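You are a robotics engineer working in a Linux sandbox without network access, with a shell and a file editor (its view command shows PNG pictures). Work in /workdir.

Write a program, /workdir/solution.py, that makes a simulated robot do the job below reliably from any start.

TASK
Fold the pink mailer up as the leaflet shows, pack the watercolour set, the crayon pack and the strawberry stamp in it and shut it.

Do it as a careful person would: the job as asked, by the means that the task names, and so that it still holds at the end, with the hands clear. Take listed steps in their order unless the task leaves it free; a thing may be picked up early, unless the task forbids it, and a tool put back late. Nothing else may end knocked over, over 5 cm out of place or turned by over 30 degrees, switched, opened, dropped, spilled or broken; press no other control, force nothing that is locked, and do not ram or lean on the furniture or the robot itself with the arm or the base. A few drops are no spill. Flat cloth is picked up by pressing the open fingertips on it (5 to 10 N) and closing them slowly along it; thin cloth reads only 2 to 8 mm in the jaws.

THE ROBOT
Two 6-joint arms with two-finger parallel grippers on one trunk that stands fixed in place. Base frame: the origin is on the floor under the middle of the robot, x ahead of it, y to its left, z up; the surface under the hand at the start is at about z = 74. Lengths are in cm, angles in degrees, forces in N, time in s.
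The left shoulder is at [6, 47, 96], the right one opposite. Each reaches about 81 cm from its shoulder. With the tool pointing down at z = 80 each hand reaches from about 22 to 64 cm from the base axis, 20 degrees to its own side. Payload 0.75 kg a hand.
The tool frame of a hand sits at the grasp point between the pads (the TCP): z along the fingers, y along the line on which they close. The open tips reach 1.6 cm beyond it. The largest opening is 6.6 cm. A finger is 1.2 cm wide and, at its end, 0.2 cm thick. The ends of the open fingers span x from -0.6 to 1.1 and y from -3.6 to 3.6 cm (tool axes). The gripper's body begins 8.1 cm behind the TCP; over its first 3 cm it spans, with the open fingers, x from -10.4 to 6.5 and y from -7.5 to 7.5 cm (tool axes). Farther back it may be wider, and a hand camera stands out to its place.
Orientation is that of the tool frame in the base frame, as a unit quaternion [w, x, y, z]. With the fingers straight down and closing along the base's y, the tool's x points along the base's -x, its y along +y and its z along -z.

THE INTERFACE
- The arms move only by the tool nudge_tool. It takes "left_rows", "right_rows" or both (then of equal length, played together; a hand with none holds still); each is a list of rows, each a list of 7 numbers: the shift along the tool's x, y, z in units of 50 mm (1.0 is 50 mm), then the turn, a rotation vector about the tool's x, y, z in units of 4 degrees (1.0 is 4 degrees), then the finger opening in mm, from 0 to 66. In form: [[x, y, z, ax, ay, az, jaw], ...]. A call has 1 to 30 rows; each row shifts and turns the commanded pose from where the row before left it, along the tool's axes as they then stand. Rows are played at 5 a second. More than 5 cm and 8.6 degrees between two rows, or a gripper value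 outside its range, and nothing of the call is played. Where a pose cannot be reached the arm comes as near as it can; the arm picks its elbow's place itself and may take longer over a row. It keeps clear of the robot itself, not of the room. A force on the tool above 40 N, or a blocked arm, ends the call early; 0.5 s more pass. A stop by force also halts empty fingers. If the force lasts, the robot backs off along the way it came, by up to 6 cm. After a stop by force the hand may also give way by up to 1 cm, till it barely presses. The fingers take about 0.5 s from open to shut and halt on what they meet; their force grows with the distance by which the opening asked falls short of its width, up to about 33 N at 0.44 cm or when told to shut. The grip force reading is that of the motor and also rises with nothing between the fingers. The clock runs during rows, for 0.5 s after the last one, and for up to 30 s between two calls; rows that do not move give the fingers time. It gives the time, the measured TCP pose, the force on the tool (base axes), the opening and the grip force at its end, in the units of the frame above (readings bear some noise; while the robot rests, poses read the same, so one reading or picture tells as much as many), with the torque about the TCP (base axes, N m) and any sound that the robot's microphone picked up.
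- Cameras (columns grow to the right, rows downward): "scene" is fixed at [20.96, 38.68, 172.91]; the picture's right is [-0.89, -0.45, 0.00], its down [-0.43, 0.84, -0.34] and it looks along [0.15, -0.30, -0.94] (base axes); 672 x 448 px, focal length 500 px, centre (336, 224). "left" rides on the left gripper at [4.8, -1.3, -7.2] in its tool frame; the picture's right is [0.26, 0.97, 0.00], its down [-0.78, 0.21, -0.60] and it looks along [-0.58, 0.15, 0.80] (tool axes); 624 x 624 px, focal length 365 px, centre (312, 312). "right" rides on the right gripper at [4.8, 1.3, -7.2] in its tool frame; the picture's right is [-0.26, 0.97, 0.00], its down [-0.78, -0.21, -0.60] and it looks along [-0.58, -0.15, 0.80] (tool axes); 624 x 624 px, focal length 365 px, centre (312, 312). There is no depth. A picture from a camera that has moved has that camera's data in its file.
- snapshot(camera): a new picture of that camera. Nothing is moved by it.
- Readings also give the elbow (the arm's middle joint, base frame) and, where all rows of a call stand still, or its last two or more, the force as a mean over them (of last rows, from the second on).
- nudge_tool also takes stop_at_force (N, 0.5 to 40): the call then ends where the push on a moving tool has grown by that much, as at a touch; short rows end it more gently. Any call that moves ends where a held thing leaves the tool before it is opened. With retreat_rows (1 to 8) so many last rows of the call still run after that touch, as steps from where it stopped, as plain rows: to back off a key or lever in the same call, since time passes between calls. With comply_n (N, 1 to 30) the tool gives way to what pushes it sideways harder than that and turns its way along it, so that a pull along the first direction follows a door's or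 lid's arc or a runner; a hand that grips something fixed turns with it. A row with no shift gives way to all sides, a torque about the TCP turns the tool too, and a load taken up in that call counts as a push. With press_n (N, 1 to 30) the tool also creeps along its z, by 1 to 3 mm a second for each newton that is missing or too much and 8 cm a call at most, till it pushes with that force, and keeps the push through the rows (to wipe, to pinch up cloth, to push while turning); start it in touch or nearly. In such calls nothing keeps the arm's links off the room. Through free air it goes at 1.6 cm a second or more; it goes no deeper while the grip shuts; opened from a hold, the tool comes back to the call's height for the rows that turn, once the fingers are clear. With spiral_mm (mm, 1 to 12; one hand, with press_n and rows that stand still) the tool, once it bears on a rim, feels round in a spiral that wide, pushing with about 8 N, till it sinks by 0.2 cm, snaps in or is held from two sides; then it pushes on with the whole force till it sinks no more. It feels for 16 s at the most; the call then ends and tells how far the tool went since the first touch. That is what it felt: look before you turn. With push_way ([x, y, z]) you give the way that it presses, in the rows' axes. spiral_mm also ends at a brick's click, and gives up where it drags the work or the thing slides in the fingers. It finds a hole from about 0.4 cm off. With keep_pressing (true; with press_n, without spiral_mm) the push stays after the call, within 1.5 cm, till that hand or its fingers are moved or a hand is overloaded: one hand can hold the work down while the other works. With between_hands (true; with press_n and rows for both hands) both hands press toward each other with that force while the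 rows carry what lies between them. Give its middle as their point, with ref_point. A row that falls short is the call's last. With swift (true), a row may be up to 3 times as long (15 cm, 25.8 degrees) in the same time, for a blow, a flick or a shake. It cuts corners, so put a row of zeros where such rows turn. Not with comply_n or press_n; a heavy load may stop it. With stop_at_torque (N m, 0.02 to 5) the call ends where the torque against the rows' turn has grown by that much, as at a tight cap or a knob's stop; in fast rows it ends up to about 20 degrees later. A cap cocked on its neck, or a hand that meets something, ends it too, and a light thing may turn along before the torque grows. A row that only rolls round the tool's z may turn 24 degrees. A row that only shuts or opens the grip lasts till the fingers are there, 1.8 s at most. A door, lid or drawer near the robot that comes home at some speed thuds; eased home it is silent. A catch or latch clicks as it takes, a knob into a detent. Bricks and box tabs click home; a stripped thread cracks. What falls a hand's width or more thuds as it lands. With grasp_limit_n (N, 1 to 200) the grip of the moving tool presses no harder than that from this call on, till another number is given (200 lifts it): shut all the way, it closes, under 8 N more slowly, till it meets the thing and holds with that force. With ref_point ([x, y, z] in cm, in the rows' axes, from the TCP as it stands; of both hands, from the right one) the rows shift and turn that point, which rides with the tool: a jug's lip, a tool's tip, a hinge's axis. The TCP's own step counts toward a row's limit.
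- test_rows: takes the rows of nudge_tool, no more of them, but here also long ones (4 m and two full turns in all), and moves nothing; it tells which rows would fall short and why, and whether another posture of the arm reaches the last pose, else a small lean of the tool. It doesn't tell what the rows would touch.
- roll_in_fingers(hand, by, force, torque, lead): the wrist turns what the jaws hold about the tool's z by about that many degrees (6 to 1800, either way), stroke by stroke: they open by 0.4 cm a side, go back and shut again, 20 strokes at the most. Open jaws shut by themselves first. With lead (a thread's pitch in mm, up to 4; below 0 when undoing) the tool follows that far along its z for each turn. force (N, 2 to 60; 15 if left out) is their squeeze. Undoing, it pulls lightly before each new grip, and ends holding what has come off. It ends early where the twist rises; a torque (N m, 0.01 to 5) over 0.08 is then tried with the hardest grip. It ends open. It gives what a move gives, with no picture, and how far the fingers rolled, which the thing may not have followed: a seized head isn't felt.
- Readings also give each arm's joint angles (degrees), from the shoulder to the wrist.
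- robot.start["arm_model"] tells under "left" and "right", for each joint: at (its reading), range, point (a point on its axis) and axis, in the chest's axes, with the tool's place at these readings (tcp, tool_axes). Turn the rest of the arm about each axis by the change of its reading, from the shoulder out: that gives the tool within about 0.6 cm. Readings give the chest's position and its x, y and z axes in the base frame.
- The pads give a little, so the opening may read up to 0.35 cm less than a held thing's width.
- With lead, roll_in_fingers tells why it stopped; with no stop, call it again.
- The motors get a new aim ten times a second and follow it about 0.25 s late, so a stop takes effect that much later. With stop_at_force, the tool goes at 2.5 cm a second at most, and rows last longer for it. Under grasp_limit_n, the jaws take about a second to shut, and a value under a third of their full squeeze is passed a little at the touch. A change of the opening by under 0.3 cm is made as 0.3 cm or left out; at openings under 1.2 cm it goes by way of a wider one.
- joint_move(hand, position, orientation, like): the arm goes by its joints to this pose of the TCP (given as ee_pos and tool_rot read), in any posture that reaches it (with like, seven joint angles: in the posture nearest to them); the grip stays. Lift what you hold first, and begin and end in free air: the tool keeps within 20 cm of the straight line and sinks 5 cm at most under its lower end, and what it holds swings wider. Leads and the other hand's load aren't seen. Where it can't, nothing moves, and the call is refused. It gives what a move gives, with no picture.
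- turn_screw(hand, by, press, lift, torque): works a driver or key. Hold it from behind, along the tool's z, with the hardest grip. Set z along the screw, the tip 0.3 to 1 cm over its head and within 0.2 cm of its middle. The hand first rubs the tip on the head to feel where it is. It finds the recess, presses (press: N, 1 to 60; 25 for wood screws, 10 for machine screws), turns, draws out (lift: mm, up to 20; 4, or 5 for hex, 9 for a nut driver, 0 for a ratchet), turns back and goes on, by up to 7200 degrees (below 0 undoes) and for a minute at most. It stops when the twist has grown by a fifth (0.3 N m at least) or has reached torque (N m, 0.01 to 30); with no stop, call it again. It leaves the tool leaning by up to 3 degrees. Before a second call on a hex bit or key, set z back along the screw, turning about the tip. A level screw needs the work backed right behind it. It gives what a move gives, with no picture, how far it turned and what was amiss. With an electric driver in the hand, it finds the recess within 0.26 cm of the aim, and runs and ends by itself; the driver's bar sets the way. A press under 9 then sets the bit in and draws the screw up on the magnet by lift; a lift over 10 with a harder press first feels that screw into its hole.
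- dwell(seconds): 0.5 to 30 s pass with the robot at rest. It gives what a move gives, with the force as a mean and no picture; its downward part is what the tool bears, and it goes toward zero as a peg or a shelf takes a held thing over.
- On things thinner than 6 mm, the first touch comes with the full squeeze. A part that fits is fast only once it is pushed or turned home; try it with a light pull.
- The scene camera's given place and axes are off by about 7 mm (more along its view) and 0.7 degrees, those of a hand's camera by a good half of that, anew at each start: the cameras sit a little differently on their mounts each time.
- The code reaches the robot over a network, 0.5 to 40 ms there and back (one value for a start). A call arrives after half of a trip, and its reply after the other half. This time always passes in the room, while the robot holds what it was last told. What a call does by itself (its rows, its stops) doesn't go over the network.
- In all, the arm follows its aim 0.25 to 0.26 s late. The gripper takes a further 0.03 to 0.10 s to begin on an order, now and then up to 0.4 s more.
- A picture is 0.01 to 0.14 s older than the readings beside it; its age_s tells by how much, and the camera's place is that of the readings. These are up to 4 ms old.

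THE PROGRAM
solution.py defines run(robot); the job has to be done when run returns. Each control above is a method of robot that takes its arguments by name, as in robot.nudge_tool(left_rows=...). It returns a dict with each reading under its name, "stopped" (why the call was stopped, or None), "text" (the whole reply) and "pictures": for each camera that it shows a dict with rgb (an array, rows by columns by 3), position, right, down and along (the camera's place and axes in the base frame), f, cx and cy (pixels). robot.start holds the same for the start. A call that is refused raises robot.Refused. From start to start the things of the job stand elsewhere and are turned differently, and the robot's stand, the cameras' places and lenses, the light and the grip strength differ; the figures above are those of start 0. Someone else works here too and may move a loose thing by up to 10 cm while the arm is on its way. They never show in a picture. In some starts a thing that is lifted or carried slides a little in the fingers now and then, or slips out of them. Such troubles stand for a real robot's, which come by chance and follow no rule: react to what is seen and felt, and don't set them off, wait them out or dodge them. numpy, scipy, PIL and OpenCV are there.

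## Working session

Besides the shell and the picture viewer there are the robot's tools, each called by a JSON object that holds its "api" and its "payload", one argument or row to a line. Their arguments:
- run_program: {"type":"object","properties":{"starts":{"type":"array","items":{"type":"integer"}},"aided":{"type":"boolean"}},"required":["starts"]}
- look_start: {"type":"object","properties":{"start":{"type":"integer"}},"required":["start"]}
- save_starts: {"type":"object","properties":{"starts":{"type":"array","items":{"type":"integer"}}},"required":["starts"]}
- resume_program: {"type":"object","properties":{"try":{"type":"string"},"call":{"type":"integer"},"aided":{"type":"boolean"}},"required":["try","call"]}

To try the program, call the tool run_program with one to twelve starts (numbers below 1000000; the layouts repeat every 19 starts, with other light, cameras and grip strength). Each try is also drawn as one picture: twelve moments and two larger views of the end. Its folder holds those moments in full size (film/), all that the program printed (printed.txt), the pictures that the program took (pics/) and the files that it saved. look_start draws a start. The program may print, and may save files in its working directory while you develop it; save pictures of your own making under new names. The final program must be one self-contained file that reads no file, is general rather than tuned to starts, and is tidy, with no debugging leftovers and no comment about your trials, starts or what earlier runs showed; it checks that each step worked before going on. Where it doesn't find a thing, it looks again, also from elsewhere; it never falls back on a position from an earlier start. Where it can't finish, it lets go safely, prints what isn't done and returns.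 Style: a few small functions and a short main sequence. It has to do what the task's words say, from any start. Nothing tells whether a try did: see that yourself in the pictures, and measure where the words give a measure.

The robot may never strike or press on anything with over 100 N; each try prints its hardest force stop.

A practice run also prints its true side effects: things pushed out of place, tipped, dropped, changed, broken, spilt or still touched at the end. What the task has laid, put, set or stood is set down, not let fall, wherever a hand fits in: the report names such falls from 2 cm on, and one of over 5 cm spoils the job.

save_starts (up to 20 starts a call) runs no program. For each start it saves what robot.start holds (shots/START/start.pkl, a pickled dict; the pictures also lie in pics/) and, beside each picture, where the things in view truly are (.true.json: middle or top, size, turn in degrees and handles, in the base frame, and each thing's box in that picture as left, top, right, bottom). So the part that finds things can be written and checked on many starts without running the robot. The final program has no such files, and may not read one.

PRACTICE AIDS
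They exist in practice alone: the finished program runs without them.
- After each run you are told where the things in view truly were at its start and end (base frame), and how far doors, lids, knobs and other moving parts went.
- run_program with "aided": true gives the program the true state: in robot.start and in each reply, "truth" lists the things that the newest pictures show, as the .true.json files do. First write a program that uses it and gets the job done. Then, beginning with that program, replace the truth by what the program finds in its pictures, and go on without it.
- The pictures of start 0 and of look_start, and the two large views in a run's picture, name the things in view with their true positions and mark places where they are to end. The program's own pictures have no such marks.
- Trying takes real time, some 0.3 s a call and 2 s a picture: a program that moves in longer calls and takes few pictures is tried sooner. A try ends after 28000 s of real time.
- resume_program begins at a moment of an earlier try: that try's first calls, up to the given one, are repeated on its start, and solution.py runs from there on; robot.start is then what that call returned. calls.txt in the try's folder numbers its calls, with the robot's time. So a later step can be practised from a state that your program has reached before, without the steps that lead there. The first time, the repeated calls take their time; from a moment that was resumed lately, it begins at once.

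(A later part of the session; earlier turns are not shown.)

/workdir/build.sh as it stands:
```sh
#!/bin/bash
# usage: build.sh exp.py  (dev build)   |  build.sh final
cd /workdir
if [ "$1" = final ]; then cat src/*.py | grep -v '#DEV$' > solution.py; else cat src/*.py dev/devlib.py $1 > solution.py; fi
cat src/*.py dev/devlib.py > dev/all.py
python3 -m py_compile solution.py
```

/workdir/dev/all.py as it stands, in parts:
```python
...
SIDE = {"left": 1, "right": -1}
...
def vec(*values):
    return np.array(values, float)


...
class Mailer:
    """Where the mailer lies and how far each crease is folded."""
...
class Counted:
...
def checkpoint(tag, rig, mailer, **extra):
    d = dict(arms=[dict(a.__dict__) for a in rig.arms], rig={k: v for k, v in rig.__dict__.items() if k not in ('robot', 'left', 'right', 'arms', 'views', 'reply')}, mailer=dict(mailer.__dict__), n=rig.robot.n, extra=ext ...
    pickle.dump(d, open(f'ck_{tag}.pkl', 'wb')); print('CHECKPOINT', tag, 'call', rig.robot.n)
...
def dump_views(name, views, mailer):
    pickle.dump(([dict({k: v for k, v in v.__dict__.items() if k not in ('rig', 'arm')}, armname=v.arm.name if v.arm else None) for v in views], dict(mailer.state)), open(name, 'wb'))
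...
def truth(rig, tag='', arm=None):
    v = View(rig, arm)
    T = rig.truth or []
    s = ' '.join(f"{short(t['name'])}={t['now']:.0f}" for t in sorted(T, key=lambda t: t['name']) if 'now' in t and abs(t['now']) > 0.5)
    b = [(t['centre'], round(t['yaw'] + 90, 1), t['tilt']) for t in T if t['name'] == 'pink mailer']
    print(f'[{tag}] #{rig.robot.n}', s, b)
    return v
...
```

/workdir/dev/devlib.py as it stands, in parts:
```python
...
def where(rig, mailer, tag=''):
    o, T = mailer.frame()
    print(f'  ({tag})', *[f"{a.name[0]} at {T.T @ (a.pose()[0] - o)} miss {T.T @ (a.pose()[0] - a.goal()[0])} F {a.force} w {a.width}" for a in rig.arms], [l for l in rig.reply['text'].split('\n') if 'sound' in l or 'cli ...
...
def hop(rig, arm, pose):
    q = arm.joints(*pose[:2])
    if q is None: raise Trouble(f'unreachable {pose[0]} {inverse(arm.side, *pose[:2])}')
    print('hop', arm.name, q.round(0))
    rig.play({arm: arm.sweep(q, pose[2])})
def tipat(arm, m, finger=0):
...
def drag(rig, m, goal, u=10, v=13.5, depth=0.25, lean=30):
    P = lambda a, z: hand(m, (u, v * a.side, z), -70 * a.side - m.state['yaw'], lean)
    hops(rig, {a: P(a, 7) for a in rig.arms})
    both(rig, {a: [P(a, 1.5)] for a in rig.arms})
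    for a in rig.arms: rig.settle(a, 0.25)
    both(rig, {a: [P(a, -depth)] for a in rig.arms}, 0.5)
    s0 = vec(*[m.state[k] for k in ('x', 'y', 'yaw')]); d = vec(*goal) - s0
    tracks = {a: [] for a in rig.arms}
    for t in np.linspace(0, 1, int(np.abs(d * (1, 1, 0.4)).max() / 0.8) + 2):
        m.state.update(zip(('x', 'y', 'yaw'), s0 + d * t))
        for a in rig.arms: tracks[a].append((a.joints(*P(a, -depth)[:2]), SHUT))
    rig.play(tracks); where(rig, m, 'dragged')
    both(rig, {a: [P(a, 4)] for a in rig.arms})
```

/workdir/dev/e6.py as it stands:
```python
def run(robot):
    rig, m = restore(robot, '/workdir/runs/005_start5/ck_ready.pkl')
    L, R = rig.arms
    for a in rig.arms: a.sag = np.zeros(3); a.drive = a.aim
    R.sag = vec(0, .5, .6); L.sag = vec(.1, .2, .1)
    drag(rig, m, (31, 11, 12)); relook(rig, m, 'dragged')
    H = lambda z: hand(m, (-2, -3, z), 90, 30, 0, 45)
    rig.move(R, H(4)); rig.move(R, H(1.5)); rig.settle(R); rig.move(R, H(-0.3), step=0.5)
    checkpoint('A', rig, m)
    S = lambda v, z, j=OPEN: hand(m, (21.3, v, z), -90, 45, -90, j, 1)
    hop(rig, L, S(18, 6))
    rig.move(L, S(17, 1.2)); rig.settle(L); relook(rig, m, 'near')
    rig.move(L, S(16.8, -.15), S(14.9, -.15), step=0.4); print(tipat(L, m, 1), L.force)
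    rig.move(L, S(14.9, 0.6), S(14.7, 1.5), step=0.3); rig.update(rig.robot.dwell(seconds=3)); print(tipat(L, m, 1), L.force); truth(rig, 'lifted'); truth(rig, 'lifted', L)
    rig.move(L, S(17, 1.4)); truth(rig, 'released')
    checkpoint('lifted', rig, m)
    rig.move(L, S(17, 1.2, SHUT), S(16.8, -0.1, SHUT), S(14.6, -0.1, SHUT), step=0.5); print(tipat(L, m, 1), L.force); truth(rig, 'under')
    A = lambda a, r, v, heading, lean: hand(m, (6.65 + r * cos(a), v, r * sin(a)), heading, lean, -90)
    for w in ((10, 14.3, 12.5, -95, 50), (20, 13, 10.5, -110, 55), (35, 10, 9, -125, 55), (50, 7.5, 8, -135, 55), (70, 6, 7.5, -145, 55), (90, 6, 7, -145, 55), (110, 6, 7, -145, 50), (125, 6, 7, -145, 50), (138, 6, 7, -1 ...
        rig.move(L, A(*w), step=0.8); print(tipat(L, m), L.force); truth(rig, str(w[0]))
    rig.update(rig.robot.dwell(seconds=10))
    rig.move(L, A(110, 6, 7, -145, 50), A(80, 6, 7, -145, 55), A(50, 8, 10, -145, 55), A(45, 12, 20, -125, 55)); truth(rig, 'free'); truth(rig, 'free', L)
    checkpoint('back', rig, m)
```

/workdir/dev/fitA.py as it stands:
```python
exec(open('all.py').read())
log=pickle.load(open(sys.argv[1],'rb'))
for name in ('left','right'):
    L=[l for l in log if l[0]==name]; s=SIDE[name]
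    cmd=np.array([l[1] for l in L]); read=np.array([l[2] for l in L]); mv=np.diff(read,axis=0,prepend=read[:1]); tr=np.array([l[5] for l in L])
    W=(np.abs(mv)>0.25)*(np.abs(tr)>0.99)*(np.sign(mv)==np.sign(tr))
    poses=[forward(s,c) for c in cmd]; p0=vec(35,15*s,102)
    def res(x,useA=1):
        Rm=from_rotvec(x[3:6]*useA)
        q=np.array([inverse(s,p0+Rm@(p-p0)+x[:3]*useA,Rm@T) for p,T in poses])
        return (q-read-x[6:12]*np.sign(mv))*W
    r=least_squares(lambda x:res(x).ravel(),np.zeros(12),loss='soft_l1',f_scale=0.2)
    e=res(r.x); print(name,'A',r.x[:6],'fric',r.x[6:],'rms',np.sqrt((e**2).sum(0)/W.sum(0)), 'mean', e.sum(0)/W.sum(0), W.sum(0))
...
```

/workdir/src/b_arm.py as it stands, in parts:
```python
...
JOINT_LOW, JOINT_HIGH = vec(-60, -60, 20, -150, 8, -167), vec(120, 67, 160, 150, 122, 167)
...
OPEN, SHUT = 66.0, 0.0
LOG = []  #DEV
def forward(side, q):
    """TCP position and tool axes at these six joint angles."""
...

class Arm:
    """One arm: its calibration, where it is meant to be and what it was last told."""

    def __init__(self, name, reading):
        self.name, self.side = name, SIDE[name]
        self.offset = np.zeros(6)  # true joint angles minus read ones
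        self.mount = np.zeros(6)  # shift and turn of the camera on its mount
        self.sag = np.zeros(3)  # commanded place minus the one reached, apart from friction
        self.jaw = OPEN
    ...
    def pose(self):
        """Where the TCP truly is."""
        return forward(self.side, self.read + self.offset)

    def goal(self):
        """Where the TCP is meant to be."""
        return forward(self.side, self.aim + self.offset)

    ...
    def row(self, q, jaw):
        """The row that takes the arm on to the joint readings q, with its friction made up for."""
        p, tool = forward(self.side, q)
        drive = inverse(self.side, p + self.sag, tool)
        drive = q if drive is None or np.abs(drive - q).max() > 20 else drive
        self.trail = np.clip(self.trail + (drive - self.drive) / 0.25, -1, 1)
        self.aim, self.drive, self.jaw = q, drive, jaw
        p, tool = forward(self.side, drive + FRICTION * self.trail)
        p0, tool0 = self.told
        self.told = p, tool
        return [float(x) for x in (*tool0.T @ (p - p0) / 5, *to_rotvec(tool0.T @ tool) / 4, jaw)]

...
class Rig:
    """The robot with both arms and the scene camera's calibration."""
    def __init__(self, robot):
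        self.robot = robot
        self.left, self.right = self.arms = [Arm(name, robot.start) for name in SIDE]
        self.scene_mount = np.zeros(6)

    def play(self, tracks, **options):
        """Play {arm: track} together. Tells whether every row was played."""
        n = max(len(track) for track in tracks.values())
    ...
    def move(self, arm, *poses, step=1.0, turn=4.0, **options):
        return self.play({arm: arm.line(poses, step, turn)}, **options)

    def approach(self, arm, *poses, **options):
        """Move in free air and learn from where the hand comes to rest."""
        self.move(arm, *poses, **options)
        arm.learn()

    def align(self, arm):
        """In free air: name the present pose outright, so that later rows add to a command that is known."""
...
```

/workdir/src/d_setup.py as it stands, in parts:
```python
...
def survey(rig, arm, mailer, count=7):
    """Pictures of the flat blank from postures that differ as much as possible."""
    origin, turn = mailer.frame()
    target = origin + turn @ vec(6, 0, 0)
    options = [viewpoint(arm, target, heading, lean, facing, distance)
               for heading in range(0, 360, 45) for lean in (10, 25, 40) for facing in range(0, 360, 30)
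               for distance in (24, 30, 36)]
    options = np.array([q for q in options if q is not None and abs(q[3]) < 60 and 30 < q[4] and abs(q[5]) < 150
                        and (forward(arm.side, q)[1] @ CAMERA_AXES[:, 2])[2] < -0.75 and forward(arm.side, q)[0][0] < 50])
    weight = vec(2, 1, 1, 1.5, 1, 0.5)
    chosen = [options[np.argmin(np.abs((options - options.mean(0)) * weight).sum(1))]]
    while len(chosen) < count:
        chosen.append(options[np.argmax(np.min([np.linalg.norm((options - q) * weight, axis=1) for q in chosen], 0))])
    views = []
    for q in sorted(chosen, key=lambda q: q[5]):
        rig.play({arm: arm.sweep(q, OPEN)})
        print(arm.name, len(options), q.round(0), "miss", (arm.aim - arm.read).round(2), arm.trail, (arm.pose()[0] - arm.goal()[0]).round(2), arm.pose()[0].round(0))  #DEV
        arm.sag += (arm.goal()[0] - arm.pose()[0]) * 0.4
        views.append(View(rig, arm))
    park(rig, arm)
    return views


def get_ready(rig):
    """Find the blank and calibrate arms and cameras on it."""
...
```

{"api": "resume_program", "payload": {
  "try": "005_start5",
  "call": 34
}}

```text
start 5: the program ran to its end; ended at 204 s after 98 calls; force stops 0; side effects: none; picture: runs/016_start5/film.png
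truly, at the start (base frame, cm): pink mailer middle [31.0, 2.2, 74.1], turned -102.0 degrees; watercolour set middle [52.5, -29.1, 75.7], turned -86.0 degrees; pink mailer inside top [31.4, 2.2, 74.3], turned -102.0 degrees; crayon pack middle [43.7, -30.0, 75.7], turned -81.0 degrees; strawberry stamp middle [61.2, -28.2, 75.8], turned -79.0 degrees; pink mailer back wall middle [40.9, 0.1, 74.1], turned to -0.0 degrees (shut 90.0, open 0.0); pink mailer left outer wall middle [34.1, 16.2, 74.1], turned to 0.0 degrees (shut 90.0, open 0.0); pink mailer left back ear middle [43.6, 13.3, 74.1], turned to 0.0 degrees (shut 90.0, open 0.0); pink mailer front wall middle [21.2, 4.4, 74.1], turned to 0.0 degrees (shut 90.0, open 0.0); pink mailer left wall top middle [34.8, 19.8, 74.1], turned to 0.0 degrees (shut 90.0, open 0.0); pink mailer lid middle [50.5, -2.0, 74.1], turned to 0.0 degrees (shut 90.0, open 0.0); pink mailer right outer wall middle [28.0, -11.7, 74.1], turned to 0.0 degrees (shut 90.0, open 0.0); pink mailer right back ear middle [37.9, -13.1, 74.1], turned to 0.0 degrees (shut 90.0, open 0.0); pink mailer left front ear middle [24.2, 17.5, 74.1], turned to -0.0 degrees (shut 90.0, open 0.0); pink mailer left lid wing middle [53.2, 10.0, 74.1], turned to 0.0 degrees (shut 90.0, open 0.0); pink mailer left inner wall middle [35.6, 23.4, 74.1], turned to 0.0 degrees (shut 90.0, open 0.0)
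truly, at the end (base frame, cm): pink mailer middle [31.0, 2.2, 74.1], turned -102.0 degrees; watercolour set middle [52.5, -29.1, 75.7], turned -86.0 degrees; pink mailer inside top [31.4, 2.2, 74.3], turned -102.0 degrees; crayon pack middle [43.7, -30.0, 75.7], turned -81.0 degrees; prize board middle [52.5, -29.1, 74.4], turned -84.0 degrees; pink mailer right lid wing middle [48.0, -14.0, 74.1], turned to 0.0 degrees (shut 90.0, open 0.0); pink mailer left wall top middle [34.8, 19.8, 74.1], turned to 0.0 degrees (shut 90.0, open 0.0); pink mailer left outer wall middle [34.1, 16.2, 74.1], turned to 0.0 degrees (shut 90.0, open 0.0); pink mailer left inner wall middle [35.6, 23.4, 74.1], turned to 0.0 degrees (shut 90.0, open 0.0); pink mailer left back ear middle [43.6, 13.3, 74.1], turned to 0.0 degrees (shut 90.0, open 0.0); pink mailer left front ear middle [24.2, 17.5, 74.1], turned to -0.0 degrees (shut 90.0, open 0.0); pink mailer tuck flap middle [59.8, -4.0, 74.1], turned to -0.0 degrees (shut 90.0, open 0.0); pink mailer right back ear middle [37.9, -13.1, 74.1], turned to 0.0 degrees (shut 90.0, open 0.0); pink mailer lid middle [50.5, -2.0, 74.1], turned to 0.0 degrees (shut 90.0, open 0.0); pink mailer back wall middle [40.9, 0.1, 74.1], turned to -0.0 degrees (shut 90.0, open 0.0); pink mailer left lid wing middle [53.2, 10.0, 74.1], turned to 0.0 degrees (shut 90.0, open 0.0)
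truly, parts that move: pink mailer back wall turns from 90 (shut) to 0 (open) degrees: -0 at the start, -0 to -0 on the way, -0 at the end; pink mailer left outer wall turns from 90 (shut) to 0 (open) degrees: 0 at the start, 0 to 0 on the way, 0 at the end; pink mailer left back ear turns from 90 (shut) to 0 (open) degrees: 0 at the start, 0 to 0 on the way, 0 at the end; pink mailer front wall turns from 90 (shut) to 0 (open) degrees: 0 at the start, 0 to 0 on the way, 0 at the end; pink mailer left wall top turns from 90 (shut) to 0 (open) degrees: 0 at the start, 0 to 0 on the way, 0 at the end; pink mailer lid turns from 90 (shut) to 0 (open) degrees: 0 at the start, 0 to 0 on the way, 0 at the end; pink mailer right outer wall turns from 90 (shut) to 0 (open) degrees: 0 at the start, 0 to 0 on the way, 0 at the end; pink mailer right back ear turns from 90 (shut) to 0 (open) degrees: 0 at the start, 0 to 0 on the way, 0 at the end
time_s: 73.0
left_ee_pos: [47.04, 41.54, 104.07]
left_tool_rot: [0.0, 0.0, 1.0, -0.007]
left_force: [1.0, -0.8, 4.1]
left_moment: [-0.02, 0.02, 0.02]
left_grip_width: 6.6
left_finger_force: 0.1
left_joint angles: [7.2, 10.7, 0.0, 80.0, 0.8, 89.3, 7.1]
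left_elbow: [17.29, 45.61, 124.4]
right_ee_pos: 
time_s: 73.8
left_ee_pos: [47.03, 41.54, 104.04]
left_tool_rot: [-0.001, 0.0, 1.0, -0.007]
left_force: [0.6, -0.4, 4.0]
left_moment: [0.0, 0.0, -0.03]
left_grip_width: 6.6
left_finger_force: 0.0
left_joint angles: [7.2, 10.7, 0.0, 80.1, 0.8, 89.3, 7.1]
left_elbow: [17.29, 45.61, 124.4]
right_ee_pos:
```

```bash
cd /workdir/dev && cat >> fitA.py <<'EOF'
    e0=(cmd-read)
    for j in (1,2):
        for sg in (1,-1):
            k=(W[:,j]>0)&(np.sign(mv[:,j])==sg)
            x=np.array([np.hypot(*(forward(s,q)[0][:2]-(6,47*s))) for q in read])[k]
            c=np.polyfit(x-45,e0[k,j],1); print('  joint',j,sg,k.sum(),c, np.std(e0[k,j]-np.polyval(c,x-45)).round(2), x.min().round(),x.max().round())
EOF
python3 fitA.py ../runs/016_start5/log.pkl
```

```text
left A [ 0.04  0.02 -1.22  1.03  1.42 -0.06] fric [0.14 1.11 0.46 0.17 0.18 0.2 ] rms [0.09 0.19 0.2  0.32 0.2  0.28] mean [-0.   -0.03  0.01  0.03  0.07  0.03] [45 66 68 29 69 55]
  joint 1 1 29 [-0.01 -0.32] 0.1 40.0 56.0
  joint 1 -1 37 [-0.04 -2.49] 0.14 40.0 56.0
  joint 2 1 35 [-0.02  0.17] 0.2 40.0 56.0
  joint 2 -1 33 [-0.   -0.79] 0.2 40.0 56.0
right A [ 0.04  0.05 -1.05 -0.8   1.35  0.06] fric [0.22 1.1  0.59 0.07 0.32 0.15] rms [0.09 0.28 0.27 0.32 0.22 0.3 ] mean [-0.   -0.05 -0.04  0.01 -0.07 -0.07] [45 69 59 42 59 67]
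  joint 1 1 28 [-0.01 -0.21] 0.14 40.0 57.0
  joint 1 -1 41 [-0.05 -2.36] 0.19 39.0 57.0
  joint 2 1 35 [0.01 0.35] 0.19 39.0 57.0
  joint 2 -1 24 [-0.01 -0.85] 0.31 41.0 57.0
```

```bash
cd /workdir/dev && cat > fitB.py <<'EOF'
exec(open('all.py').read())
log=[l for f in sys.argv[1:] for l in pickle.load(open(f,'rb'))]
for back in (10,14,18):
  def lever(s,q):
    h=lambda q:(lambda p,T:p[2]-back*T[2,2])(*forward(s,q))
    return (np.array([h(q+d*0.01) for d in np.eye(6)])-h(q))/np.radians(0.01)
  for name in ('left','right'):
    L=[l for l in log if l[0]==name]; s=SIDE[name]
    cmd=np.array([l[1] for l in L]); read=np.array([l[2] for l in L]); mv=np.diff(read,axis=0,prepend=read[:1]); tr=np.array([l[5] for l in L])
    W=(np.abs(mv)>0.25)*(np.abs(tr)>0.99)*(np.sign(mv)==np.sign(tr))
    J=np.array([lever(s,q) for q in read])
    for j in range(6):
        if back!=14 and j not in (1,2): continue
        k=W[:,j]; d=np.sign(mv[k,j]); y=(cmd-read)[k,j]
        Am=np.c_[J[k,j],d,d*np.abs(J[k,j])] if j==1 else np.c_[J[k,j],d] if j in(2,3,4) else np.c_[d*0+1,d]
        c=np.linalg.lstsq(Am,y,rcond=None)[0]; print(back,name,j,np.array2string(c,precision=4),(y-Am@c).std().round(2),(y-Am@c).mean().round(2),J[k,j].min().round(),J[k,j].max().round())
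EOF
python3 fitB.py ../runs/016_start5/log.pkl
```

```text
10 left 1 [0.0314 0.407  0.0158] 0.12 -0.0 -55.0 -39.0
10 left 2 [0.0134 0.4566] 0.21 0.0 -30.0 -23.0
10 right 1 [ 0.0302 -0.2038  0.0294] 0.13 0.0 -57.0 -38.0
10 right 2 [0.0103 0.6356] 0.25 -0.0 -27.0 -21.0
14 left 0 [0.0498 0.1445] 0.1 -0.0 0.0 0.0
14 left 1 [0.0316 0.4912 0.0142] 0.12 -0.01 -55.0 -37.0
14 left 2 [0.0136 0.4565] 0.2 0.0 -29.0 -22.0
14 left 3 [0.1002 0.233 ] 0.2 0.0 -0.0 3.0
14 left 4 [0.009  0.1958] 0.2 0.15 -1.0 2.0
14 left 5 [0.1039 0.2245] 0.25 -0.0 0.0 0.0
14 right 0 [-0.0203  0.2205] 0.1 0.0 0.0 0.0
14 right 1 [ 0.0305 -0.1179  0.028 ] 0.13 -0.0 -58.0 -38.0
14 right 2 [0.0106 0.6355] 0.25 -0.0 -28.0 -21.0
14 right 3 [0.0921 0.0911] 0.26 0.01 0.0 4.0
14 right 4 [0.0352 0.3187] 0.21 -0.05 -0.0 3.0
14 right 5 [-0.0844  0.1706] 0.28 -0.0 0.0 0.0
18 left 1 [0.0317 0.5903 0.0122] 0.13 -0.01 -55.0 -35.0
18 left 2 [0.0139 0.4563] 0.2 0.0 -28.0 -20.0
18 right 1 [ 0.0309 -0.0011  0.0258] 0.14 -0.0 -58.0 -38.0
18 right 2 [0.0108 0.6354] 0.25 -0.0 -29.0 -20.0
```

```bash
cd /workdir && python3 - <<'EOF'
s=open('src/b_arm.py').read()
s=s.replace('''FRICTION = vec(0.18, 1.0, 0.47, 0.15, 0.25, 0.22)  # how far each joint trails its command
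''','')
s=s.replace('''class Arm:''','''def lag(side, q, way):
    """How far each joint stays behind its command, by weight and by friction, having last moved that way."""
    p, tool = forward(side, q)
    reach = np.linalg.norm((p - 14 * tool[:, 2])[:2] - (6, 47 * side))
    return vec(0.18, 0.0245 * reach, 0.55, 0.15, 0.25, 0.2) * way - vec(0, 0.031 * reach, 0.3, 0, 0, 0)


class Arm:''')
s=s.replace("drive + FRICTION * self.trail","drive + lag(self.side, drive, self.trail)")
s=s.replace('''        self.scene_mount = np.zeros(6)
''','''        self.scene_mount = np.zeros(6)
        for arm in self.arms:
            self.align(arm)
''')
open('src/b_arm.py','w').write(s)
s=open('src/d_setup.py').read()
s=s.replace("        arm.sag += (arm.goal()[0] - arm.pose()[0]) * 0.4\n","")
s=s.replace('''        print(arm.name, len(options), q.round(0), "miss", (arm.aim - arm.read).round(2), arm.trail, (arm.pose()[0] - arm.goal()[0]).round(2), arm.pose()[0].round(0))  #DEV\n''','')
open('src/d_setup.py','w').write(s)
EOF
cat > dev/e1.py <<'EOF'
def run(robot):
    rig = Rig(Counted(robot))
    try:
        mailer = get_ready(rig)
    finally:
        dump_views('calib.pkl', rig.views, Mailer(0,0,0))
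    dump_views('calib.pkl', rig.views, mailer)
    truth(rig)
    checkpoint('ready', rig, mailer)
    pickle.dump(LOG, open('log.pkl', 'wb'))
EOF
./build.sh dev/e1.py
```

```text
(no output)
```

{"api": "run_program", "payload": {
  "starts": [5,18,11,12],
  "aided": true
}}

```text
start 5: the program ran to its end; ended at 73 s after 36 calls; force stops 0; side effects: none; picture: runs/017_start5/film.png
truly, at the start (base frame, cm): pink mailer middle [31.0, 2.2, 74.1], turned -102.0 degrees; watercolour set middle [52.5, -29.1, 75.7], turned -86.0 degrees; pink mailer inside top [31.4, 2.2, 74.3], turned -102.0 degrees; crayon pack middle [43.7, -30.0, 75.7], turned -81.0 degrees; strawberry stamp middle [61.2, -28.2, 75.8], turned -79.0 degrees; pink mailer back wall middle [40.9, 0.1, 74.1], turned to -0.0 degrees (shut 90.0, open 0.0); pink mailer left outer wall middle [34.1, 16.2, 74.1], turned to 0.0 degrees (shut 90.0, open 0.0); pink mailer left back ear middle [43.6, 13.3, 74.1], turned to 0.0 degrees (shut 90.0, open 0.0); pink mailer front wall middle [21.2, 4.4, 74.1], turned to 0.0 degrees (shut 90.0, open 0.0); pink mailer left wall top middle [34.8, 19.8, 74.1], turned to 0.0 degrees (shut 90.0, open 0.0); pink mailer lid middle [50.5, -2.0, 74.1], turned to 0.0 degrees (shut 90.0, open 0.0); pink mailer right outer wall middle [28.0, -11.7, 74.1], turned to 0.0 degrees (shut 90.0, open 0.0); pink mailer right back ear middle [37.9, -13.1, 74.1], turned to 0.0 degrees (shut 90.0, open 0.0); pink mailer left front ear middle [24.2, 17.5, 74.1], turned to -0.0 degrees (shut 90.0, open 0.0); pink mailer left lid wing middle [53.2, 10.0, 74.1], turned to 0.0 degrees (shut 90.0, open 0.0); pink mailer left inner wall middle [35.6, 23.4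, 74.1], turned to 0.0 degrees (shut 90.0, open 0.0)
truly, at the end (base frame, cm): pink mailer middle [31.0, 2.2, 74.1], turned -102.0 degrees; watercolour set middle [52.5, -29.1, 75.7], turned -86.0 degrees; pink mailer inside top [31.4, 2.2, 74.3], turned -102.0 degrees; crayon pack middle [43.7, -30.0, 75.7], turned -81.0 degrees; strawberry stamp middle [61.2, -28.2, 75.8], turned -79.0 degrees; prize board middle [52.5, -29.1, 74.4], turned -84.0 degrees; pink mailer left inner wall middle [35.6, 23.4, 74.1], turned to 0.0 degrees (shut 90.0, open 0.0); pink mailer left wall top middle [34.8, 19.8, 74.1], turned to 0.0 degrees (shut 90.0, open 0.0); pink mailer right lid wing middle [48.0, -14.0, 74.1], turned to 0.0 degrees (shut 90.0, open 0.0); pink mailer left back ear middle [43.6, 13.3, 74.1], turned to 0.0 degrees (shut 90.0, open 0.0); pink mailer left outer wall middle [34.1, 16.2, 74.1], turned to 0.0 degrees (shut 90.0, open 0.0); pink mailer right back ear middle [37.9, -13.1, 74.1], turned to 0.0 degrees (shut 90.0, open 0.0); pink mailer right inner wall middle [26.4, -18.9, 74.1], turned to 0.0 degrees (shut 90.0, open 0.0); pink mailer left lid wing middle [53.2, 10.0, 74.1], turned to 0.0 degrees (shut 90.0, open 0.0); pink mailer right wall top middle [27.2, -15.3, 74.1], turned to 0.0 degrees (shut 90.0, open 0.0); pink mailer left front ear middle [24.2, 17.5, 74.1], turned to -0.0 degrees (shut 90.0, open 0.0)
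truly, parts that move: pink mailer back wall turns from 90 (shut) to 0 (open) degrees: -0 at the start, -0 to -0 on the way, -0 at the end; pink mailer left outer wall turns from 90 (shut) to 0 (open) degrees: 0 at the start, 0 to 0 on the way, 0 at the end; pink mailer left back ear turns from 90 (shut) to 0 (open) degrees: 0 at the start, 0 to 0 on the way, 0 at the end; pink mailer front wall turns from 90 (shut) to 0 (open) degrees: 0 at the start, 0 to 0 on the way, 0 at the end; pink mailer left wall top turns from 90 (shut) to 0 (open) degrees: 0 at the start, 0 to 0 on the way, 0 at the end; pink mailer lid turns from 90 (shut) to 0 (open) degrees: 0 at the start, 0 to 0 on the way, 0 at the end; pink mailer right outer wall turns from 90 (shut) to 0 (open) degrees: 0 at the start, 0 to 0 on the way, 0 at the end; pink mailer right back ear turns from 90 (shut) to 0 (open) degrees: 0 at the start, 0 to 0 on the way, 0 at the end
calib 2259 0.09 0.94 tips [-0.9 -1.   1.5 -0.3 -0.  -0.8  0.9  0.1] [np.float64(30.72), np.float64(1.91), np.float64(-12.72)]
 scene [ 0.02  0.08  0.31  0.11 -0.34 -0.71] 
 (array([ 0.08, -0.2 ,  0.47,  1.43, -1.03,  1.6 ]), array([-0.31, -0.25, -0.1 ,  0.16,  0.38,  0.02])) (array([ 0.66,  0.36, -0.01, -3.23,  1.56, -1.33]), array([-0.04,  0.33,  0.2 , -0.09, -0.1 ,  0.13]))
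[] #36  [([31.0, 2.2, 74.1], -12.0, 0)]
CHECKPOINT ready call 36

start 18: the program ran to its end; ended at 69 s after 37 calls; force stops 0; side effects: none; picture: runs/017_start18/film.png
truly, at the start (base frame, cm): pink mailer middle [37.6, 9.4, 74.1], turned -54.0 degrees; watercolour set middle [42.2, -26.1, 75.7], turned -67.0 degrees; pink mailer inside top [37.9, 9.7, 74.3], turned -54.0 degrees; crayon pack middle [34.2, -29.8, 75.7], turned -62.0 degrees; strawberry stamp middle [50.2, -22.4, 75.8], turned -60.0 degrees; prize board middle [42.2, -26.1, 74.4], turned -65.0 degrees; pink mailer right front ear middle [37.7, -7.3, 74.1], turned to -0.0 degrees (shut 90.0, open 0.0); pink mailer right inner wall middle [50.5, -8.0, 74.1], turned to 0.0 degrees (shut 90.0, open 0.0); pink mailer right wall top middle [48.3, -5.0, 74.1], turned to 0.0 degrees (shut 90.0, open 0.0); pink mailer right outer wall middle [46.1, -2.0, 74.1], turned to 0.0 degrees (shut 90.0, open 0.0); pink mailer front wall middle [29.6, 3.5, 74.1], turned to 0.0 degrees (shut 90.0, open 0.0); pink mailer left front ear middle [21.6, 14.4, 74.1], turned to -0.0 degrees (shut 90.0, open 0.0); pink mailer left outer wall middle [29.1, 20.9, 74.1], turned to 0.0 degrees (shut 90.0, open 0.0); pink mailer left wall top middle [26.9, 23.9, 74.1], turned to 0.0 degrees (shut 90.0, open 0.0); pink mailer back wall middle [45.7, 15.4, 74.1], turned to -0.0 degrees (shut 90.0, open 0.0); pink mailer left inner wall middle [24.7, 26.9, 74.1], turned to 0.0 degrees (shut 90.0, open 0.0)
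truly, at the end (base frame, cm): pink mailer middle [37.6, 9.4, 74.1], turned -54.0 degrees; watercolour set middle [42.2, -26.1, 75.7], turned -67.0 degrees; pink mailer inside top [37.9, 9.7, 74.3], turned -54.0 degrees; crayon pack middle [34.2, -29.8, 75.7], turned -62.0 degrees; strawberry stamp middle [50.2, -22.4, 75.8], turned -60.0 degrees; pink mailer left lid wing middle [46.5, 31.2, 74.1], turned to 0.0 degrees (shut 90.0, open 0.0); prize board middle [42.2, -26.1, 74.4], turned -65.0 degrees; pink mailer left back ear middle [37.6, 26.2, 74.1], turned to 0.0 degrees (shut 90.0, open 0.0); pink mailer tuck flap middle [61.3, 27.0, 74.1], turned to -0.0 degrees (shut 90.0, open 0.0); pink mailer lid middle [53.7, 21.3, 74.1], turned to 0.0 degrees (shut 90.0, open 0.0); pink mailer back wall middle [45.7, 15.4, 74.1], turned to -0.0 degrees (shut 90.0, open 0.0); pink mailer left inner wall middle [24.7, 26.9, 74.1], turned to 0.0 degrees (shut 90.0, open 0.0); pink mailer left wall top middle [26.9, 23.9, 74.1], turned to 0.0 degrees (shut 90.0, open 0.0); pink mailer left outer wall middle [29.1, 20.9, 74.1], turned to 0.0 degrees (shut 90.0, open 0.0); pink mailer right lid wing middle [61.0, 11.5, 74.1], turned to 0.0 degrees (shut 90.0, open 0.0); pink mailer right inner wall middle [50.5, -8.0, 74.1], turned to 0.0 degrees (shut 90.0, open 0.0)
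truly, parts that move: pink mailer right front ear turns from 90 (shut) to 0 (open) degrees: -0 at the start, -0 to -0 on the way, -0 at the end; pink mailer right inner wall turns from 90 (shut) to 0 (open) degrees: 0 at the start, 0 to 0 on the way, 0 at the end; pink mailer right wall top turns from 90 (shut) to 0 (open) degrees: 0 at the start, 0 to 0 on the way, 0 at the end; pink mailer right outer wall turns from 90 (shut) to 0 (open) degrees: 0 at the start, 0 to 0 on the way, 0 at the end; pink mailer front wall turns from 90 (shut) to 0 (open) degrees: 0 at the start, 0 to 0 on the way, 0 at the end; pink mailer left front ear turns from 90 (shut) to 0 (open) degrees: -0 at the start, -0 to -0 on the way, -0 at the end; pink mailer left outer wall turns from 90 (shut) to 0 (open) degrees: 0 at the start, 0 to 0 on the way, 0 at the end; pink mailer left wall top turns from 90 (shut) to 0 (open) degrees: 0 at the start, 0 to 0 on the way, 0 at the end
calib 2494 0.11 0.93 tips [ 0.6  0.3  1.4 -0.5 -1.8 -0.1  1.4 -0.9] [np.float64(37.31), np.float64(9.39), np.float64(36.45)]
 scene [-0.17 -0.36 -0.64 -0.37  0.47 -0.02] 
 (array([ 1.16,  0.57, -0.51, -2.79,  0.67,  3.21]), array([-0.26,  0.09,  0.09,  0.02, -0.42, -0.16])) (array([ 0.84,  0.21, -0.08, -2.13,  0.53,  0.37]), array([-0.37, -0.35, -0.04, -0.29, -0.19,  0.03]))
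[] #37  [([37.6, 9.4, 74.1], 36.0, 0)]
CHECKPOINT ready call 37

start 11: the program ran to its end; ended at 71 s after 36 calls; force stops 0; side effects: none; picture: runs/017_start11/film.png
truly, at the start (base frame, cm): pink mailer middle [32.0, -2.1, 74.2], turned -90.0 degrees; watercolour set middle [42.5, -29.1, 75.7], turned 112.0 degrees; pink mailer inside top [32.4, -2.1, 74.3], turned -90.0 degrees; crayon pack middle [50.6, -25.6, 75.8], turned 117.0 degrees; strawberry stamp middle [34.5, -32.6, 75.8], turned 119.0 degrees; pink mailer front wall middle [22.0, -2.1, 74.2], turned to 0.0 degrees (shut 90.0, open 0.0); prize board middle [42.5, -29.1, 74.5], turned 114.0 degrees; pink mailer left outer wall middle [31.9, 12.2, 74.2], turned to 0.0 degrees (shut 90.0, open 0.0); pink mailer left front ear middle [22.0, 11.4, 74.2], turned to -0.0 degrees (shut 90.0, open 0.0); pink mailer back wall middle [42.1, -2.0, 74.1], turned to 0.0 degrees (shut 90.0, open 0.0); pink mailer left wall top middle [31.9, 15.9, 74.2], turned to -0.0 degrees (shut 90.0, open 0.0); pink mailer right inner wall middle [32.1, -23.7, 74.2], turned to -0.0 degrees (shut 90.0, open 0.0); pink mailer left back ear middle [41.9, 11.5, 74.1], turned to 0.0 degrees (shut 90.0, open 0.0); pink mailer right outer wall middle [32.0, -16.3, 74.2], turned to 0.0 degrees (shut 90.0, open 0.0); pink mailer right front ear middle [22.1, -15.6, 74.2], turned to -0.0 degrees (shut 90.0, open 0.0); pink mailer left inner wall middle [31.9, 19.6, 74.2], turned to -0.0 degrees (shut 90.0, open 0.0)
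truly, at the end (base frame, cm): pink mailer middle [32.0, -2.1, 74.2], turned -90.0 degrees; watercolour set middle [42.5, -29.1, 75.7], turned 112.0 degrees; pink mailer inside top [32.4, -2.1, 74.3], turned -90.0 degrees; crayon pack middle [50.6, -25.6, 75.8], turned 117.0 degrees; strawberry stamp middle [34.5, -32.6, 75.8], turned 119.0 degrees; prize board middle [42.5, -29.1, 74.5], turned 114.0 degrees; pink mailer right inner wall middle [32.1, -23.7, 74.2], turned to -0.0 degrees (shut 90.0, open 0.0); pink mailer right wall top middle [32.1, -20.0, 74.2], turned to -0.0 degrees (shut 90.0, open 0.0); pink mailer right back ear middle [42.0, -15.5, 74.2], turned to 0.0 degrees (shut 90.0, open 0.0); pink mailer left inner wall middle [31.9, 19.6, 74.2], turned to -0.0 degrees (shut 90.0, open 0.0); pink mailer right lid wing middle [52.1, -14.2, 74.1], turned to -0.0 degrees (shut 90.0, open 0.0); pink mailer right outer wall middle [32.0, -16.3, 74.2], turned to 0.0 degrees (shut 90.0, open 0.0); pink mailer left wall top middle [31.9, 15.9, 74.2], turned to -0.0 degrees (shut 90.0, open 0.0); pink mailer left back ear middle [41.9, 11.5, 74.1], turned to 0.0 degrees (shut 90.0, open 0.0); pink mailer left lid wing middle [52.0, 10.3, 74.2], turned to 0.0 degrees (shut 90.0, open 0.0); pink mailer left outer wall middle [31.9, 12.2, 74.2], turned to 0.0 degrees (shut 90.0, open 0.0)
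truly, parts that move: pink mailer front wall turns from 90 (shut) to 0 (open) degrees: 0 at the start, 0 to 0 on the way, 0 at the end; pink mailer left outer wall turns from 90 (shut) to 0 (open) degrees: 0 at the start, 0 to 0 on the way, 0 at the end; pink mailer left front ear turns from 90 (shut) to 0 (open) degrees: -0 at the start, -0 to -0 on the way, -0 at the end; pink mailer back wall turns from 90 (shut) to 0 (open) degrees: 0 at the start, 0 to 0 on the way, 0 at the end; pink mailer left wall top turns from 90 (shut) to 0 (open) degrees: -0 at the start, -0 to -0 on the way, -0 at the end; pink mailer right inner wall turns from 90 (shut) to 0 (open) degrees: -0 at the start, -0 to -0 on the way, -0 at the end; pink mailer left back ear turns from 90 (shut) to 0 (open) degrees: 0 at the start, 0 to 0 on the way, 0 at the end; pink mailer right outer wall turns from 90 (shut) to 0 (open) degrees: 0 at the start, 0 to 0 on the way, 0 at the end
calib 2249 0.09 0.94 tips [ 0.2  0.8 -0.2 -1.2  0.  -0.8  1.5 -0.4] [np.float64(32.62), np.float64(-2.05), np.float64(0.42)]
 scene [ 0.28  0.33 -0.99  0.46 -0.21  0.39] 
 (array([-1.31,  0.18, -0.3 ,  3.05, -0.66,  4.09]), array([-0.55, -0.11,  0.45, -0.38, -0.04, -0.29])) (array([-1.02,  0.15, -0.2 ,  2.76, -1.37, -0.78]), array([ 0.01, -0.09,  0.03, -0.04, -0.18,  0.13]))
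[] #36  [([32.0, -2.1, 74.2], 0.0, 0)]
CHECKPOINT ready call 36

start 12: the program ran to its end; ended at 72 s after 38 calls; force stops 0; side effects: none; picture: runs/017_start12/film.png
truly, at the start (base frame, cm): pink mailer middle [35.2, 18.0, 74.1], turned -125.0 degrees; watercolour set middle [51.1, -25.3, 75.7], turned -76.0 degrees; pink mailer inside top [35.5, 17.8, 74.3], turned -125.0 degrees; crayon pack middle [42.7, -27.7, 75.7], turned -71.0 degrees; strawberry stamp middle [59.6, -22.8, 75.8], turned -69.0 degrees; pink mailer right back ear middle [35.6, 1.3, 74.1], turned to 0.0 degrees (shut 90.0, open 0.0); pink mailer right outer wall middle [27.0, 6.4, 74.1], turned to 0.0 degrees (shut 90.0, open 0.0); pink mailer back wall middle [43.4, 12.3, 74.1], turned to -0.0 degrees (shut 90.0, open 0.0); pink mailer right wall top middle [24.9, 3.3, 74.1], turned to 0.0 degrees (shut 90.0, open 0.0); pink mailer right inner wall middle [22.8, 0.3, 74.1], turned to 0.0 degrees (shut 90.0, open 0.0); pink mailer right lid wing middle [44.6, -3.5, 74.1], turned to 0.0 degrees (shut 90.0, open 0.0); pink mailer right front ear middle [19.3, 12.6, 74.1], turned to -0.0 degrees (shut 90.0, open 0.0); pink mailer lid middle [51.5, 6.6, 74.1], turned to 0.0 degrees (shut 90.0, open 0.0); pink mailer front wall middle [27.0, 23.8, 74.1], turned to 0.0 degrees (shut 90.0, open 0.0); pink mailer left back ear middle [51.0, 23.4, 74.1], turned to 0.0 degrees (shut 90.0, open 0.0); pink mailer left outer wall middle [43.3, 29.7, 74.1], turned to 0.0 degrees (shut 90.0, open 0.0)
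truly, at the end (base frame, cm): pink mailer middle [35.2, 18.0, 74.1], turned -125.0 degrees; watercolour set middle [51.1, -25.3, 75.7], turned -76.0 degrees; pink mailer inside top [35.5, 17.8, 74.3], turned -125.0 degrees; crayon pack middle [42.7, -27.7, 75.7], turned -71.0 degrees; strawberry stamp middle [59.6, -22.8, 75.8], turned -69.0 degrees; pink mailer left inner wall middle [47.6, 35.8, 74.1], turned to 0.0 degrees (shut 90.0, open 0.0); pink mailer left wall top middle [45.5, 32.8, 74.1], turned to 0.0 degrees (shut 90.0, open 0.0); pink mailer left outer wall middle [43.3, 29.7, 74.1], turned to 0.0 degrees (shut 90.0, open 0.0); pink mailer left front ear middle [34.8, 34.8, 74.1], turned to -0.0 degrees (shut 90.0, open 0.0); prize board middle [51.1, -25.3, 74.4], turned -74.0 degrees; pink mailer left back ear middle [51.0, 23.4, 74.1], turned to 0.0 degrees (shut 90.0, open 0.0); pink mailer front wall middle [27.0, 23.8, 74.1], turned to 0.0 degrees (shut 90.0, open 0.0); pink mailer left lid wing middle [58.6, 16.6, 74.1], turned to 0.0 degrees (shut 90.0, open 0.0); pink mailer back wall middle [43.4, 12.3, 74.1], turned to -0.0 degrees (shut 90.0, open 0.0)
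truly, parts that move: pink mailer right back ear turns from 90 (shut) to 0 (open) degrees: 0 at the start, 0 to 0 on the way, 0 at the end; pink mailer right outer wall turns from 90 (shut) to 0 (open) degrees: 0 at the start, 0 to 0 on the way, 0 at the end; pink mailer back wall turns from 90 (shut) to 0 (open) degrees: -0 at the start, -0 to -0 on the way, -0 at the end; pink mailer right wall top turns from 90 (shut) to 0 (open) degrees: 0 at the start, 0 to 0 on the way, 0 at the end; pink mailer right inner wall turns from 90 (shut) to 0 (open) degrees: 0 at the start, 0 to 0 on the way, 0 at the end; pink mailer right lid wing turns from 90 (shut) to 0 (open) degrees: 0 at the start, 0 to 0 on the way, 0 at the end; pink mailer right front ear turns from 90 (shut) to 0 (open) degrees: -0 at the start, -0 to -0 on the way, -0 at the end; pink mailer lid turns from 90 (shut) to 0 (open) degrees: 0 at the start, 0 to 0 on the way, 0 at the end
calib 2394 0.13 0.91 tips [-0.7 -0.4  0.  -0.3 -1.8 -1.1 -0.3 -0.4] [np.float64(34.85), np.float64(17.82), np.float64(-35.55)]
 scene [ 0.39 -0.13 -0.92 -0.37 -0.22 -0.98] 
 (array([ 0.1 ,  0.25, -0.16,  1.  ,  0.45,  1.16]), array([-0.57,  0.18,  0.01,  0.01,  0.09, -0.02])) (array([ 0.77,  0.17, -0.19, -2.81,  1.75,  2.03]), array([ 0.66,  0.01, -0.61, -0.23, -0.18,  0.13]))
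[] #38  [([35.2, 18.0, 74.1], -35.0, 0)]
CHECKPOINT ready call 38
```

```bash
cd /workdir/dev && python3 - <<'EOF'
exec(open('all.py').read())
for s in (5,18,11,12):
    log=pickle.load(open(f'../runs/017_start{s}/log.pkl','rb'))
    for name in SIDE:
        L=[l for l in log if l[0]==name]; sd=SIDE[name]
        e=np.array([l[2]-l[3] for l in L]); tr=np.array([l[5] for l in L]); c=np.array([forward(sd,l[2])[0]-forward(sd,l[3])[0] for l in L])
        print(s,name,'shoulder err down',e[tr[:,1]>.9,1].mean().round(2),'up',e[tr[:,1]<-.9,1].mean().round(2),'elbow',e[tr[:,2]>.9,2].mean().round(2),e[tr[:,2]<-.9,2].mean().round(2),'rms',np.sqrt((e**2).mean(0)),'cart',np.sqrt((c**2).mean(0)), np.abs(c).max(0))
EOF
```

```text
5 left shoulder err down -0.48 up -0.09 elbow -0.01 1.37 rms [0.12 0.43 0.85 0.19 0.39 0.39] cart [0.11 0.13 0.15] [0.18 0.25 0.29]
5 right shoulder err down 0.09 up 0.15 elbow -0.53 0.03 rms [0.11 0.33 0.58 0.2  0.43 0.25] cart [0.06 0.1  0.12] [0.15 0.2  0.26]
18 left shoulder err down 0.11 up 0.2 elbow -0.16 -0.31 rms [0.04 0.32 0.6  0.23 0.36 0.18] cart [0.07 0.07 0.08] [0.1  0.17 0.15]
18 right shoulder err down -0.33 up -0.2 elbow 0.19 0.64 rms [0.07 0.43 0.89 0.19 0.48 0.35] cart [0.1  0.07 0.14] [0.23 0.15 0.35]
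11 left shoulder err down 0.03 up -0.19 elbow 0.11 0.11 rms [0.09 0.24 0.32 0.25 0.27 0.2 ] cart [0.08 0.06 0.13] [0.12 0.1  0.22]
11 right shoulder err down 0.17 up -0.06 elbow -0.09 -0.29 rms [0.05 0.48 0.85 0.24 0.55 0.16] cart [0.07 0.07 0.12] [0.13 0.11 0.18]
12 left shoulder err down -0.06 up -0.05 elbow 0.07 0.14 rms [0.12 0.17 0.31 0.31 0.21 0.21] cart [0.13 0.06 0.08] [0.19 0.12 0.13]
12 right shoulder err down -0.16 up -0.25 elbow 0.03 0.45 rms [0.13 0.32 0.64 0.18 0.35 0.25] cart [0.16 0.1  0.14] [0.33 0.18 0.27]
```

```bash
cd /workdir && python3 - <<'EOF'
s=open('dev/devlib.py').read()
s=s.replace("    for a in rig.arms: rig.settle(a, 0.25)\n","")
s=s.replace("    print('hop', arm.name, q.round(0))\n","    print('hop', arm.name, q.round(0)); arm.sag = np.zeros(3)\n")
open('dev/devlib.py','w').write(s)
s=open('dev/e6.py').read()
s=s.replace("005_start5","017_start5").replace("    for a in rig.arms: a.sag = np.zeros(3); a.drive = a.aim\n    R.sag = vec(0, .5, .6); L.sag = vec(.1, .2, .1)\n","")
s=s.replace("rig.move(R, H(4)); rig.move(R, H(1.5)); rig.settle(R); rig.move(R, H(-0.3), step=0.5)","rig.move(R, H(4), H(1.5)); rig.move(R, H(-0.5), step=0.5); where(rig, m, 'hold')")
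s=s.replace("rig.move(L, S(17, 1.2)); rig.settle(L);","rig.approach(L, S(17, 1.2));")
open('dev/e6.py','w').write(s)
EOF
./build.sh dev/e6.py
```

```text
(no output)
```

{"api": "resume_program", "payload": {
  "try": "017_start5",
  "call": 36,
  "aided": true
}}

```text
start 5: the program ran to its end; ended at 137 s after 42 calls; force stops 0; side effects: prize is still touched; picture: runs/018_start5/film.png
truly, at the start (base frame, cm): pink mailer middle [31.0, 2.2, 74.1], turned -102.0 degrees; watercolour set middle [52.5, -29.1, 75.7], turned -86.0 degrees; pink mailer inside top [31.4, 2.2, 74.3], turned -102.0 degrees; crayon pack middle [43.7, -30.0, 75.7], turned -81.0 degrees; strawberry stamp middle [61.2, -28.2, 75.8], turned -79.0 degrees; pink mailer back wall middle [40.9, 0.1, 74.1], turned to -0.0 degrees (shut 90.0, open 0.0); pink mailer left outer wall middle [34.1, 16.2, 74.1], turned to 0.0 degrees (shut 90.0, open 0.0); pink mailer left back ear middle [43.6, 13.3, 74.1], turned to 0.0 degrees (shut 90.0, open 0.0); pink mailer front wall middle [21.2, 4.4, 74.1], turned to 0.0 degrees (shut 90.0, open 0.0); pink mailer left wall top middle [34.8, 19.8, 74.1], turned to 0.0 degrees (shut 90.0, open 0.0); pink mailer lid middle [50.5, -2.0, 74.1], turned to 0.0 degrees (shut 90.0, open 0.0); pink mailer right outer wall middle [28.0, -11.7, 74.1], turned to 0.0 degrees (shut 90.0, open 0.0); pink mailer right back ear middle [37.9, -13.1, 74.1], turned to 0.0 degrees (shut 90.0, open 0.0); pink mailer left front ear middle [24.2, 17.5, 74.1], turned to -0.0 degrees (shut 90.0, open 0.0); pink mailer left lid wing middle [53.2, 10.0, 74.1], turned to 0.0 degrees (shut 90.0, open 0.0); pink mailer left inner wall middle [35.6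, 23.4, 74.1], turned to 0.0 degrees (shut 90.0, open 0.0)
truly, at the end (base frame, cm): pink mailer middle [32.3, 10.8, 74.1], turned -85.0 degrees; watercolour set middle [52.5, -29.1, 75.7], turned -86.0 degrees; pink mailer inside top [32.7, 10.8, 74.3], turned -85.0 degrees; crayon pack middle [43.7, -30.0, 75.7], turned -81.0 degrees; strawberry stamp middle [61.2, -28.2, 75.8], turned -79.0 degrees; pink mailer front wall middle [22.3, 9.9, 74.2], turned to 0.0 degrees (shut 90.0, open 0.0); pink mailer right outer wall middle [33.5, -3.4, 74.2], turned to 0.0 degrees (shut 90.0, open 0.0); pink mailer back wall middle [42.4, 11.6, 74.1], turned to -0.0 degrees (shut 90.0, open 0.0); pink mailer right front ear middle [23.6, -3.5, 74.2], turned to 0.0 degrees (shut 90.0, open 0.0); pink mailer left back ear middle [41.1, 25.1, 74.2], turned to 0.0 degrees (shut 90.0, open 0.0); pink mailer left lid wing middle [51.3, 24.7, 74.2], turned to 0.1 degrees (shut 90.0, open 0.0); pink mailer right wall top middle [33.9, -7.1, 74.2], turned to -0.0 degrees (shut 90.0, open 0.0); pink mailer right back ear middle [43.4, -1.8, 74.2], turned to 0.0 degrees (shut 90.0, open 0.0); pink mailer left inner wall middle [30.5, 32.4, 74.2], turned to 0.0 degrees (shut 90.0, open 0.0); pink mailer left wall top middle [30.8, 28.7, 74.2], turned to 0.0 degrees (shut 90.0, open 0.0); pink mailer left outer wall middle [31.1, 25.0, 74.1], turned to 0.0 degrees (shut 90.0, open 0.0)
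truly, parts that move: pink mailer back wall turns from 90 (shut) to 0 (open) degrees: -0 at the start, -0 to -0 on the way, -0 at the end; pink mailer left outer wall turns from 90 (shut) to 0 (open) degrees: 0 at the start, 0 to 0 on the way, 0 at the end; pink mailer left back ear turns from 90 (shut) to 0 (open) degrees: 0 at the start, 0 to 0 on the way, 0 at the end; pink mailer front wall turns from 90 (shut) to 0 (open) degrees: 0 at the start, 0 to 0 on the way, 0 at the end; pink mailer left wall top turns from 90 (shut) to 0 (open) degrees: 0 at the start, 0 to 0 on the way, 0 at the end; pink mailer lid turns from 90 (shut) to 0 (open) degrees: 0 at the start, 0 to 0 on the way, -0 at the end; pink mailer right outer wall turns from 90 (shut) to 0 (open) degrees: 0 at the start, 0 to 0 on the way, 0 at the end; pink mailer right back ear turns from 90 (shut) to 0 (open) degrees: 0 at the start, -0.1 to 0 on the way, 0 at the end
  (dragged) l at [10.08 13.62  2.04] miss [ 0.17 -0.46  0.48] F [ 9.4 -5.2 -2. ] w 0.0 r at [ 10.02 -14.15   1.93] miss [ 0.33 -0.16  0.37] F [-10.8 -13.8   7. ] w 0.0 []
[dragged] #42  [([31.9, 10.5, 74.2], 8.0, 0)]
    fit 194 0.06 [31.62 10.12  7.7 ]
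  (hold) l at [ 8.2  15.84  5.8 ] miss [-0.14  0.11 -0.01] F [ 5.1 -3.2 -7.1] w 0.0 r at [-1.9  -3.28  1.95] miss [0.1  0.3  0.64] F [ -5.6 -10.8   9.6] w 4.52 []
CHECKPOINT A call 44
hop left [  4.  32. 100.  58.  55. -29.]
   learn left [ 0.08 -0.02 -0.05]
[near] #47  [([32.0, 10.8, 74.1], 8.0, 0)]
    fit 219 0.04 [31.69 10.37  7.46]
[21.58 14.83  0.12] [-12.    3.8   6. ]
[21.47 14.47  1.81] [10.1 -2.  -7.8]
[lifted] #51  [([32.2, 10.7, 74.1], 6.0, 0)]
[lifted] #52  [([32.2, 10.7, 74.1], 6.0, 0)]
[released] #54  [([32.2, 10.8, 74.1], 6.0, 0)]
CHECKPOINT lifted call 54
[21.49 14.85 -0.  ] [-12.5   5.7   8.7]
[under] #56  [([32.2, 10.8, 74.1], 6.0, 0)]
[20.78 12.46  2.57] [-2.1  0.2 -7.1]
[10] #58  [([32.3, 10.7, 74.1], 5.0, 0)]
[18.93 10.36  4.6 ] [-13.5   2.    4.6]
[20] #60  [([32.3, 10.7, 74.1], 5.0, 0)]
[14.83  9.01  5.61] [-9.5  1.3  1.4]
[35] #62  [([32.3, 10.7, 74.1], 5.0, 0)]
[11.6   8.04  5.89] [-15.2   4.5   3.6]
[50] #64  [([32.3, 10.7, 74.1], 5.0, 0)]
[8.77 7.42 5.74] [-14.3   4.5   5. ]
[70] #66  [([32.3, 10.8, 74.1], 5.0, 0)]
[6.56 6.97 5.99] [13.8 -5.6 -7.4]
[90] #68  [([32.3, 10.8, 74.1], 5.0, 0)]
[4.51 7.01 5.65] [13.3 -5.1 -6.4]
[110] #70  [([32.3, 10.8, 74.1], 5.0, 0)]
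[3.28 6.97 5.02] [11.9 -5.  -6.6]
[125] #72  [([32.3, 10.8, 74.1], 5.0, 0)]
[2.19 6.92 4.18] [ 8.5 -3.2 -2.3]
[138] #74  [([32.3, 10.8, 74.1], 5.0, 0)]
[free] #77  [([32.3, 10.8, 74.1], 5.0, 0)]
[free] #78  [([32.3, 10.8, 74.1], 5.0, 0)]
CHECKPOINT back call 78
```

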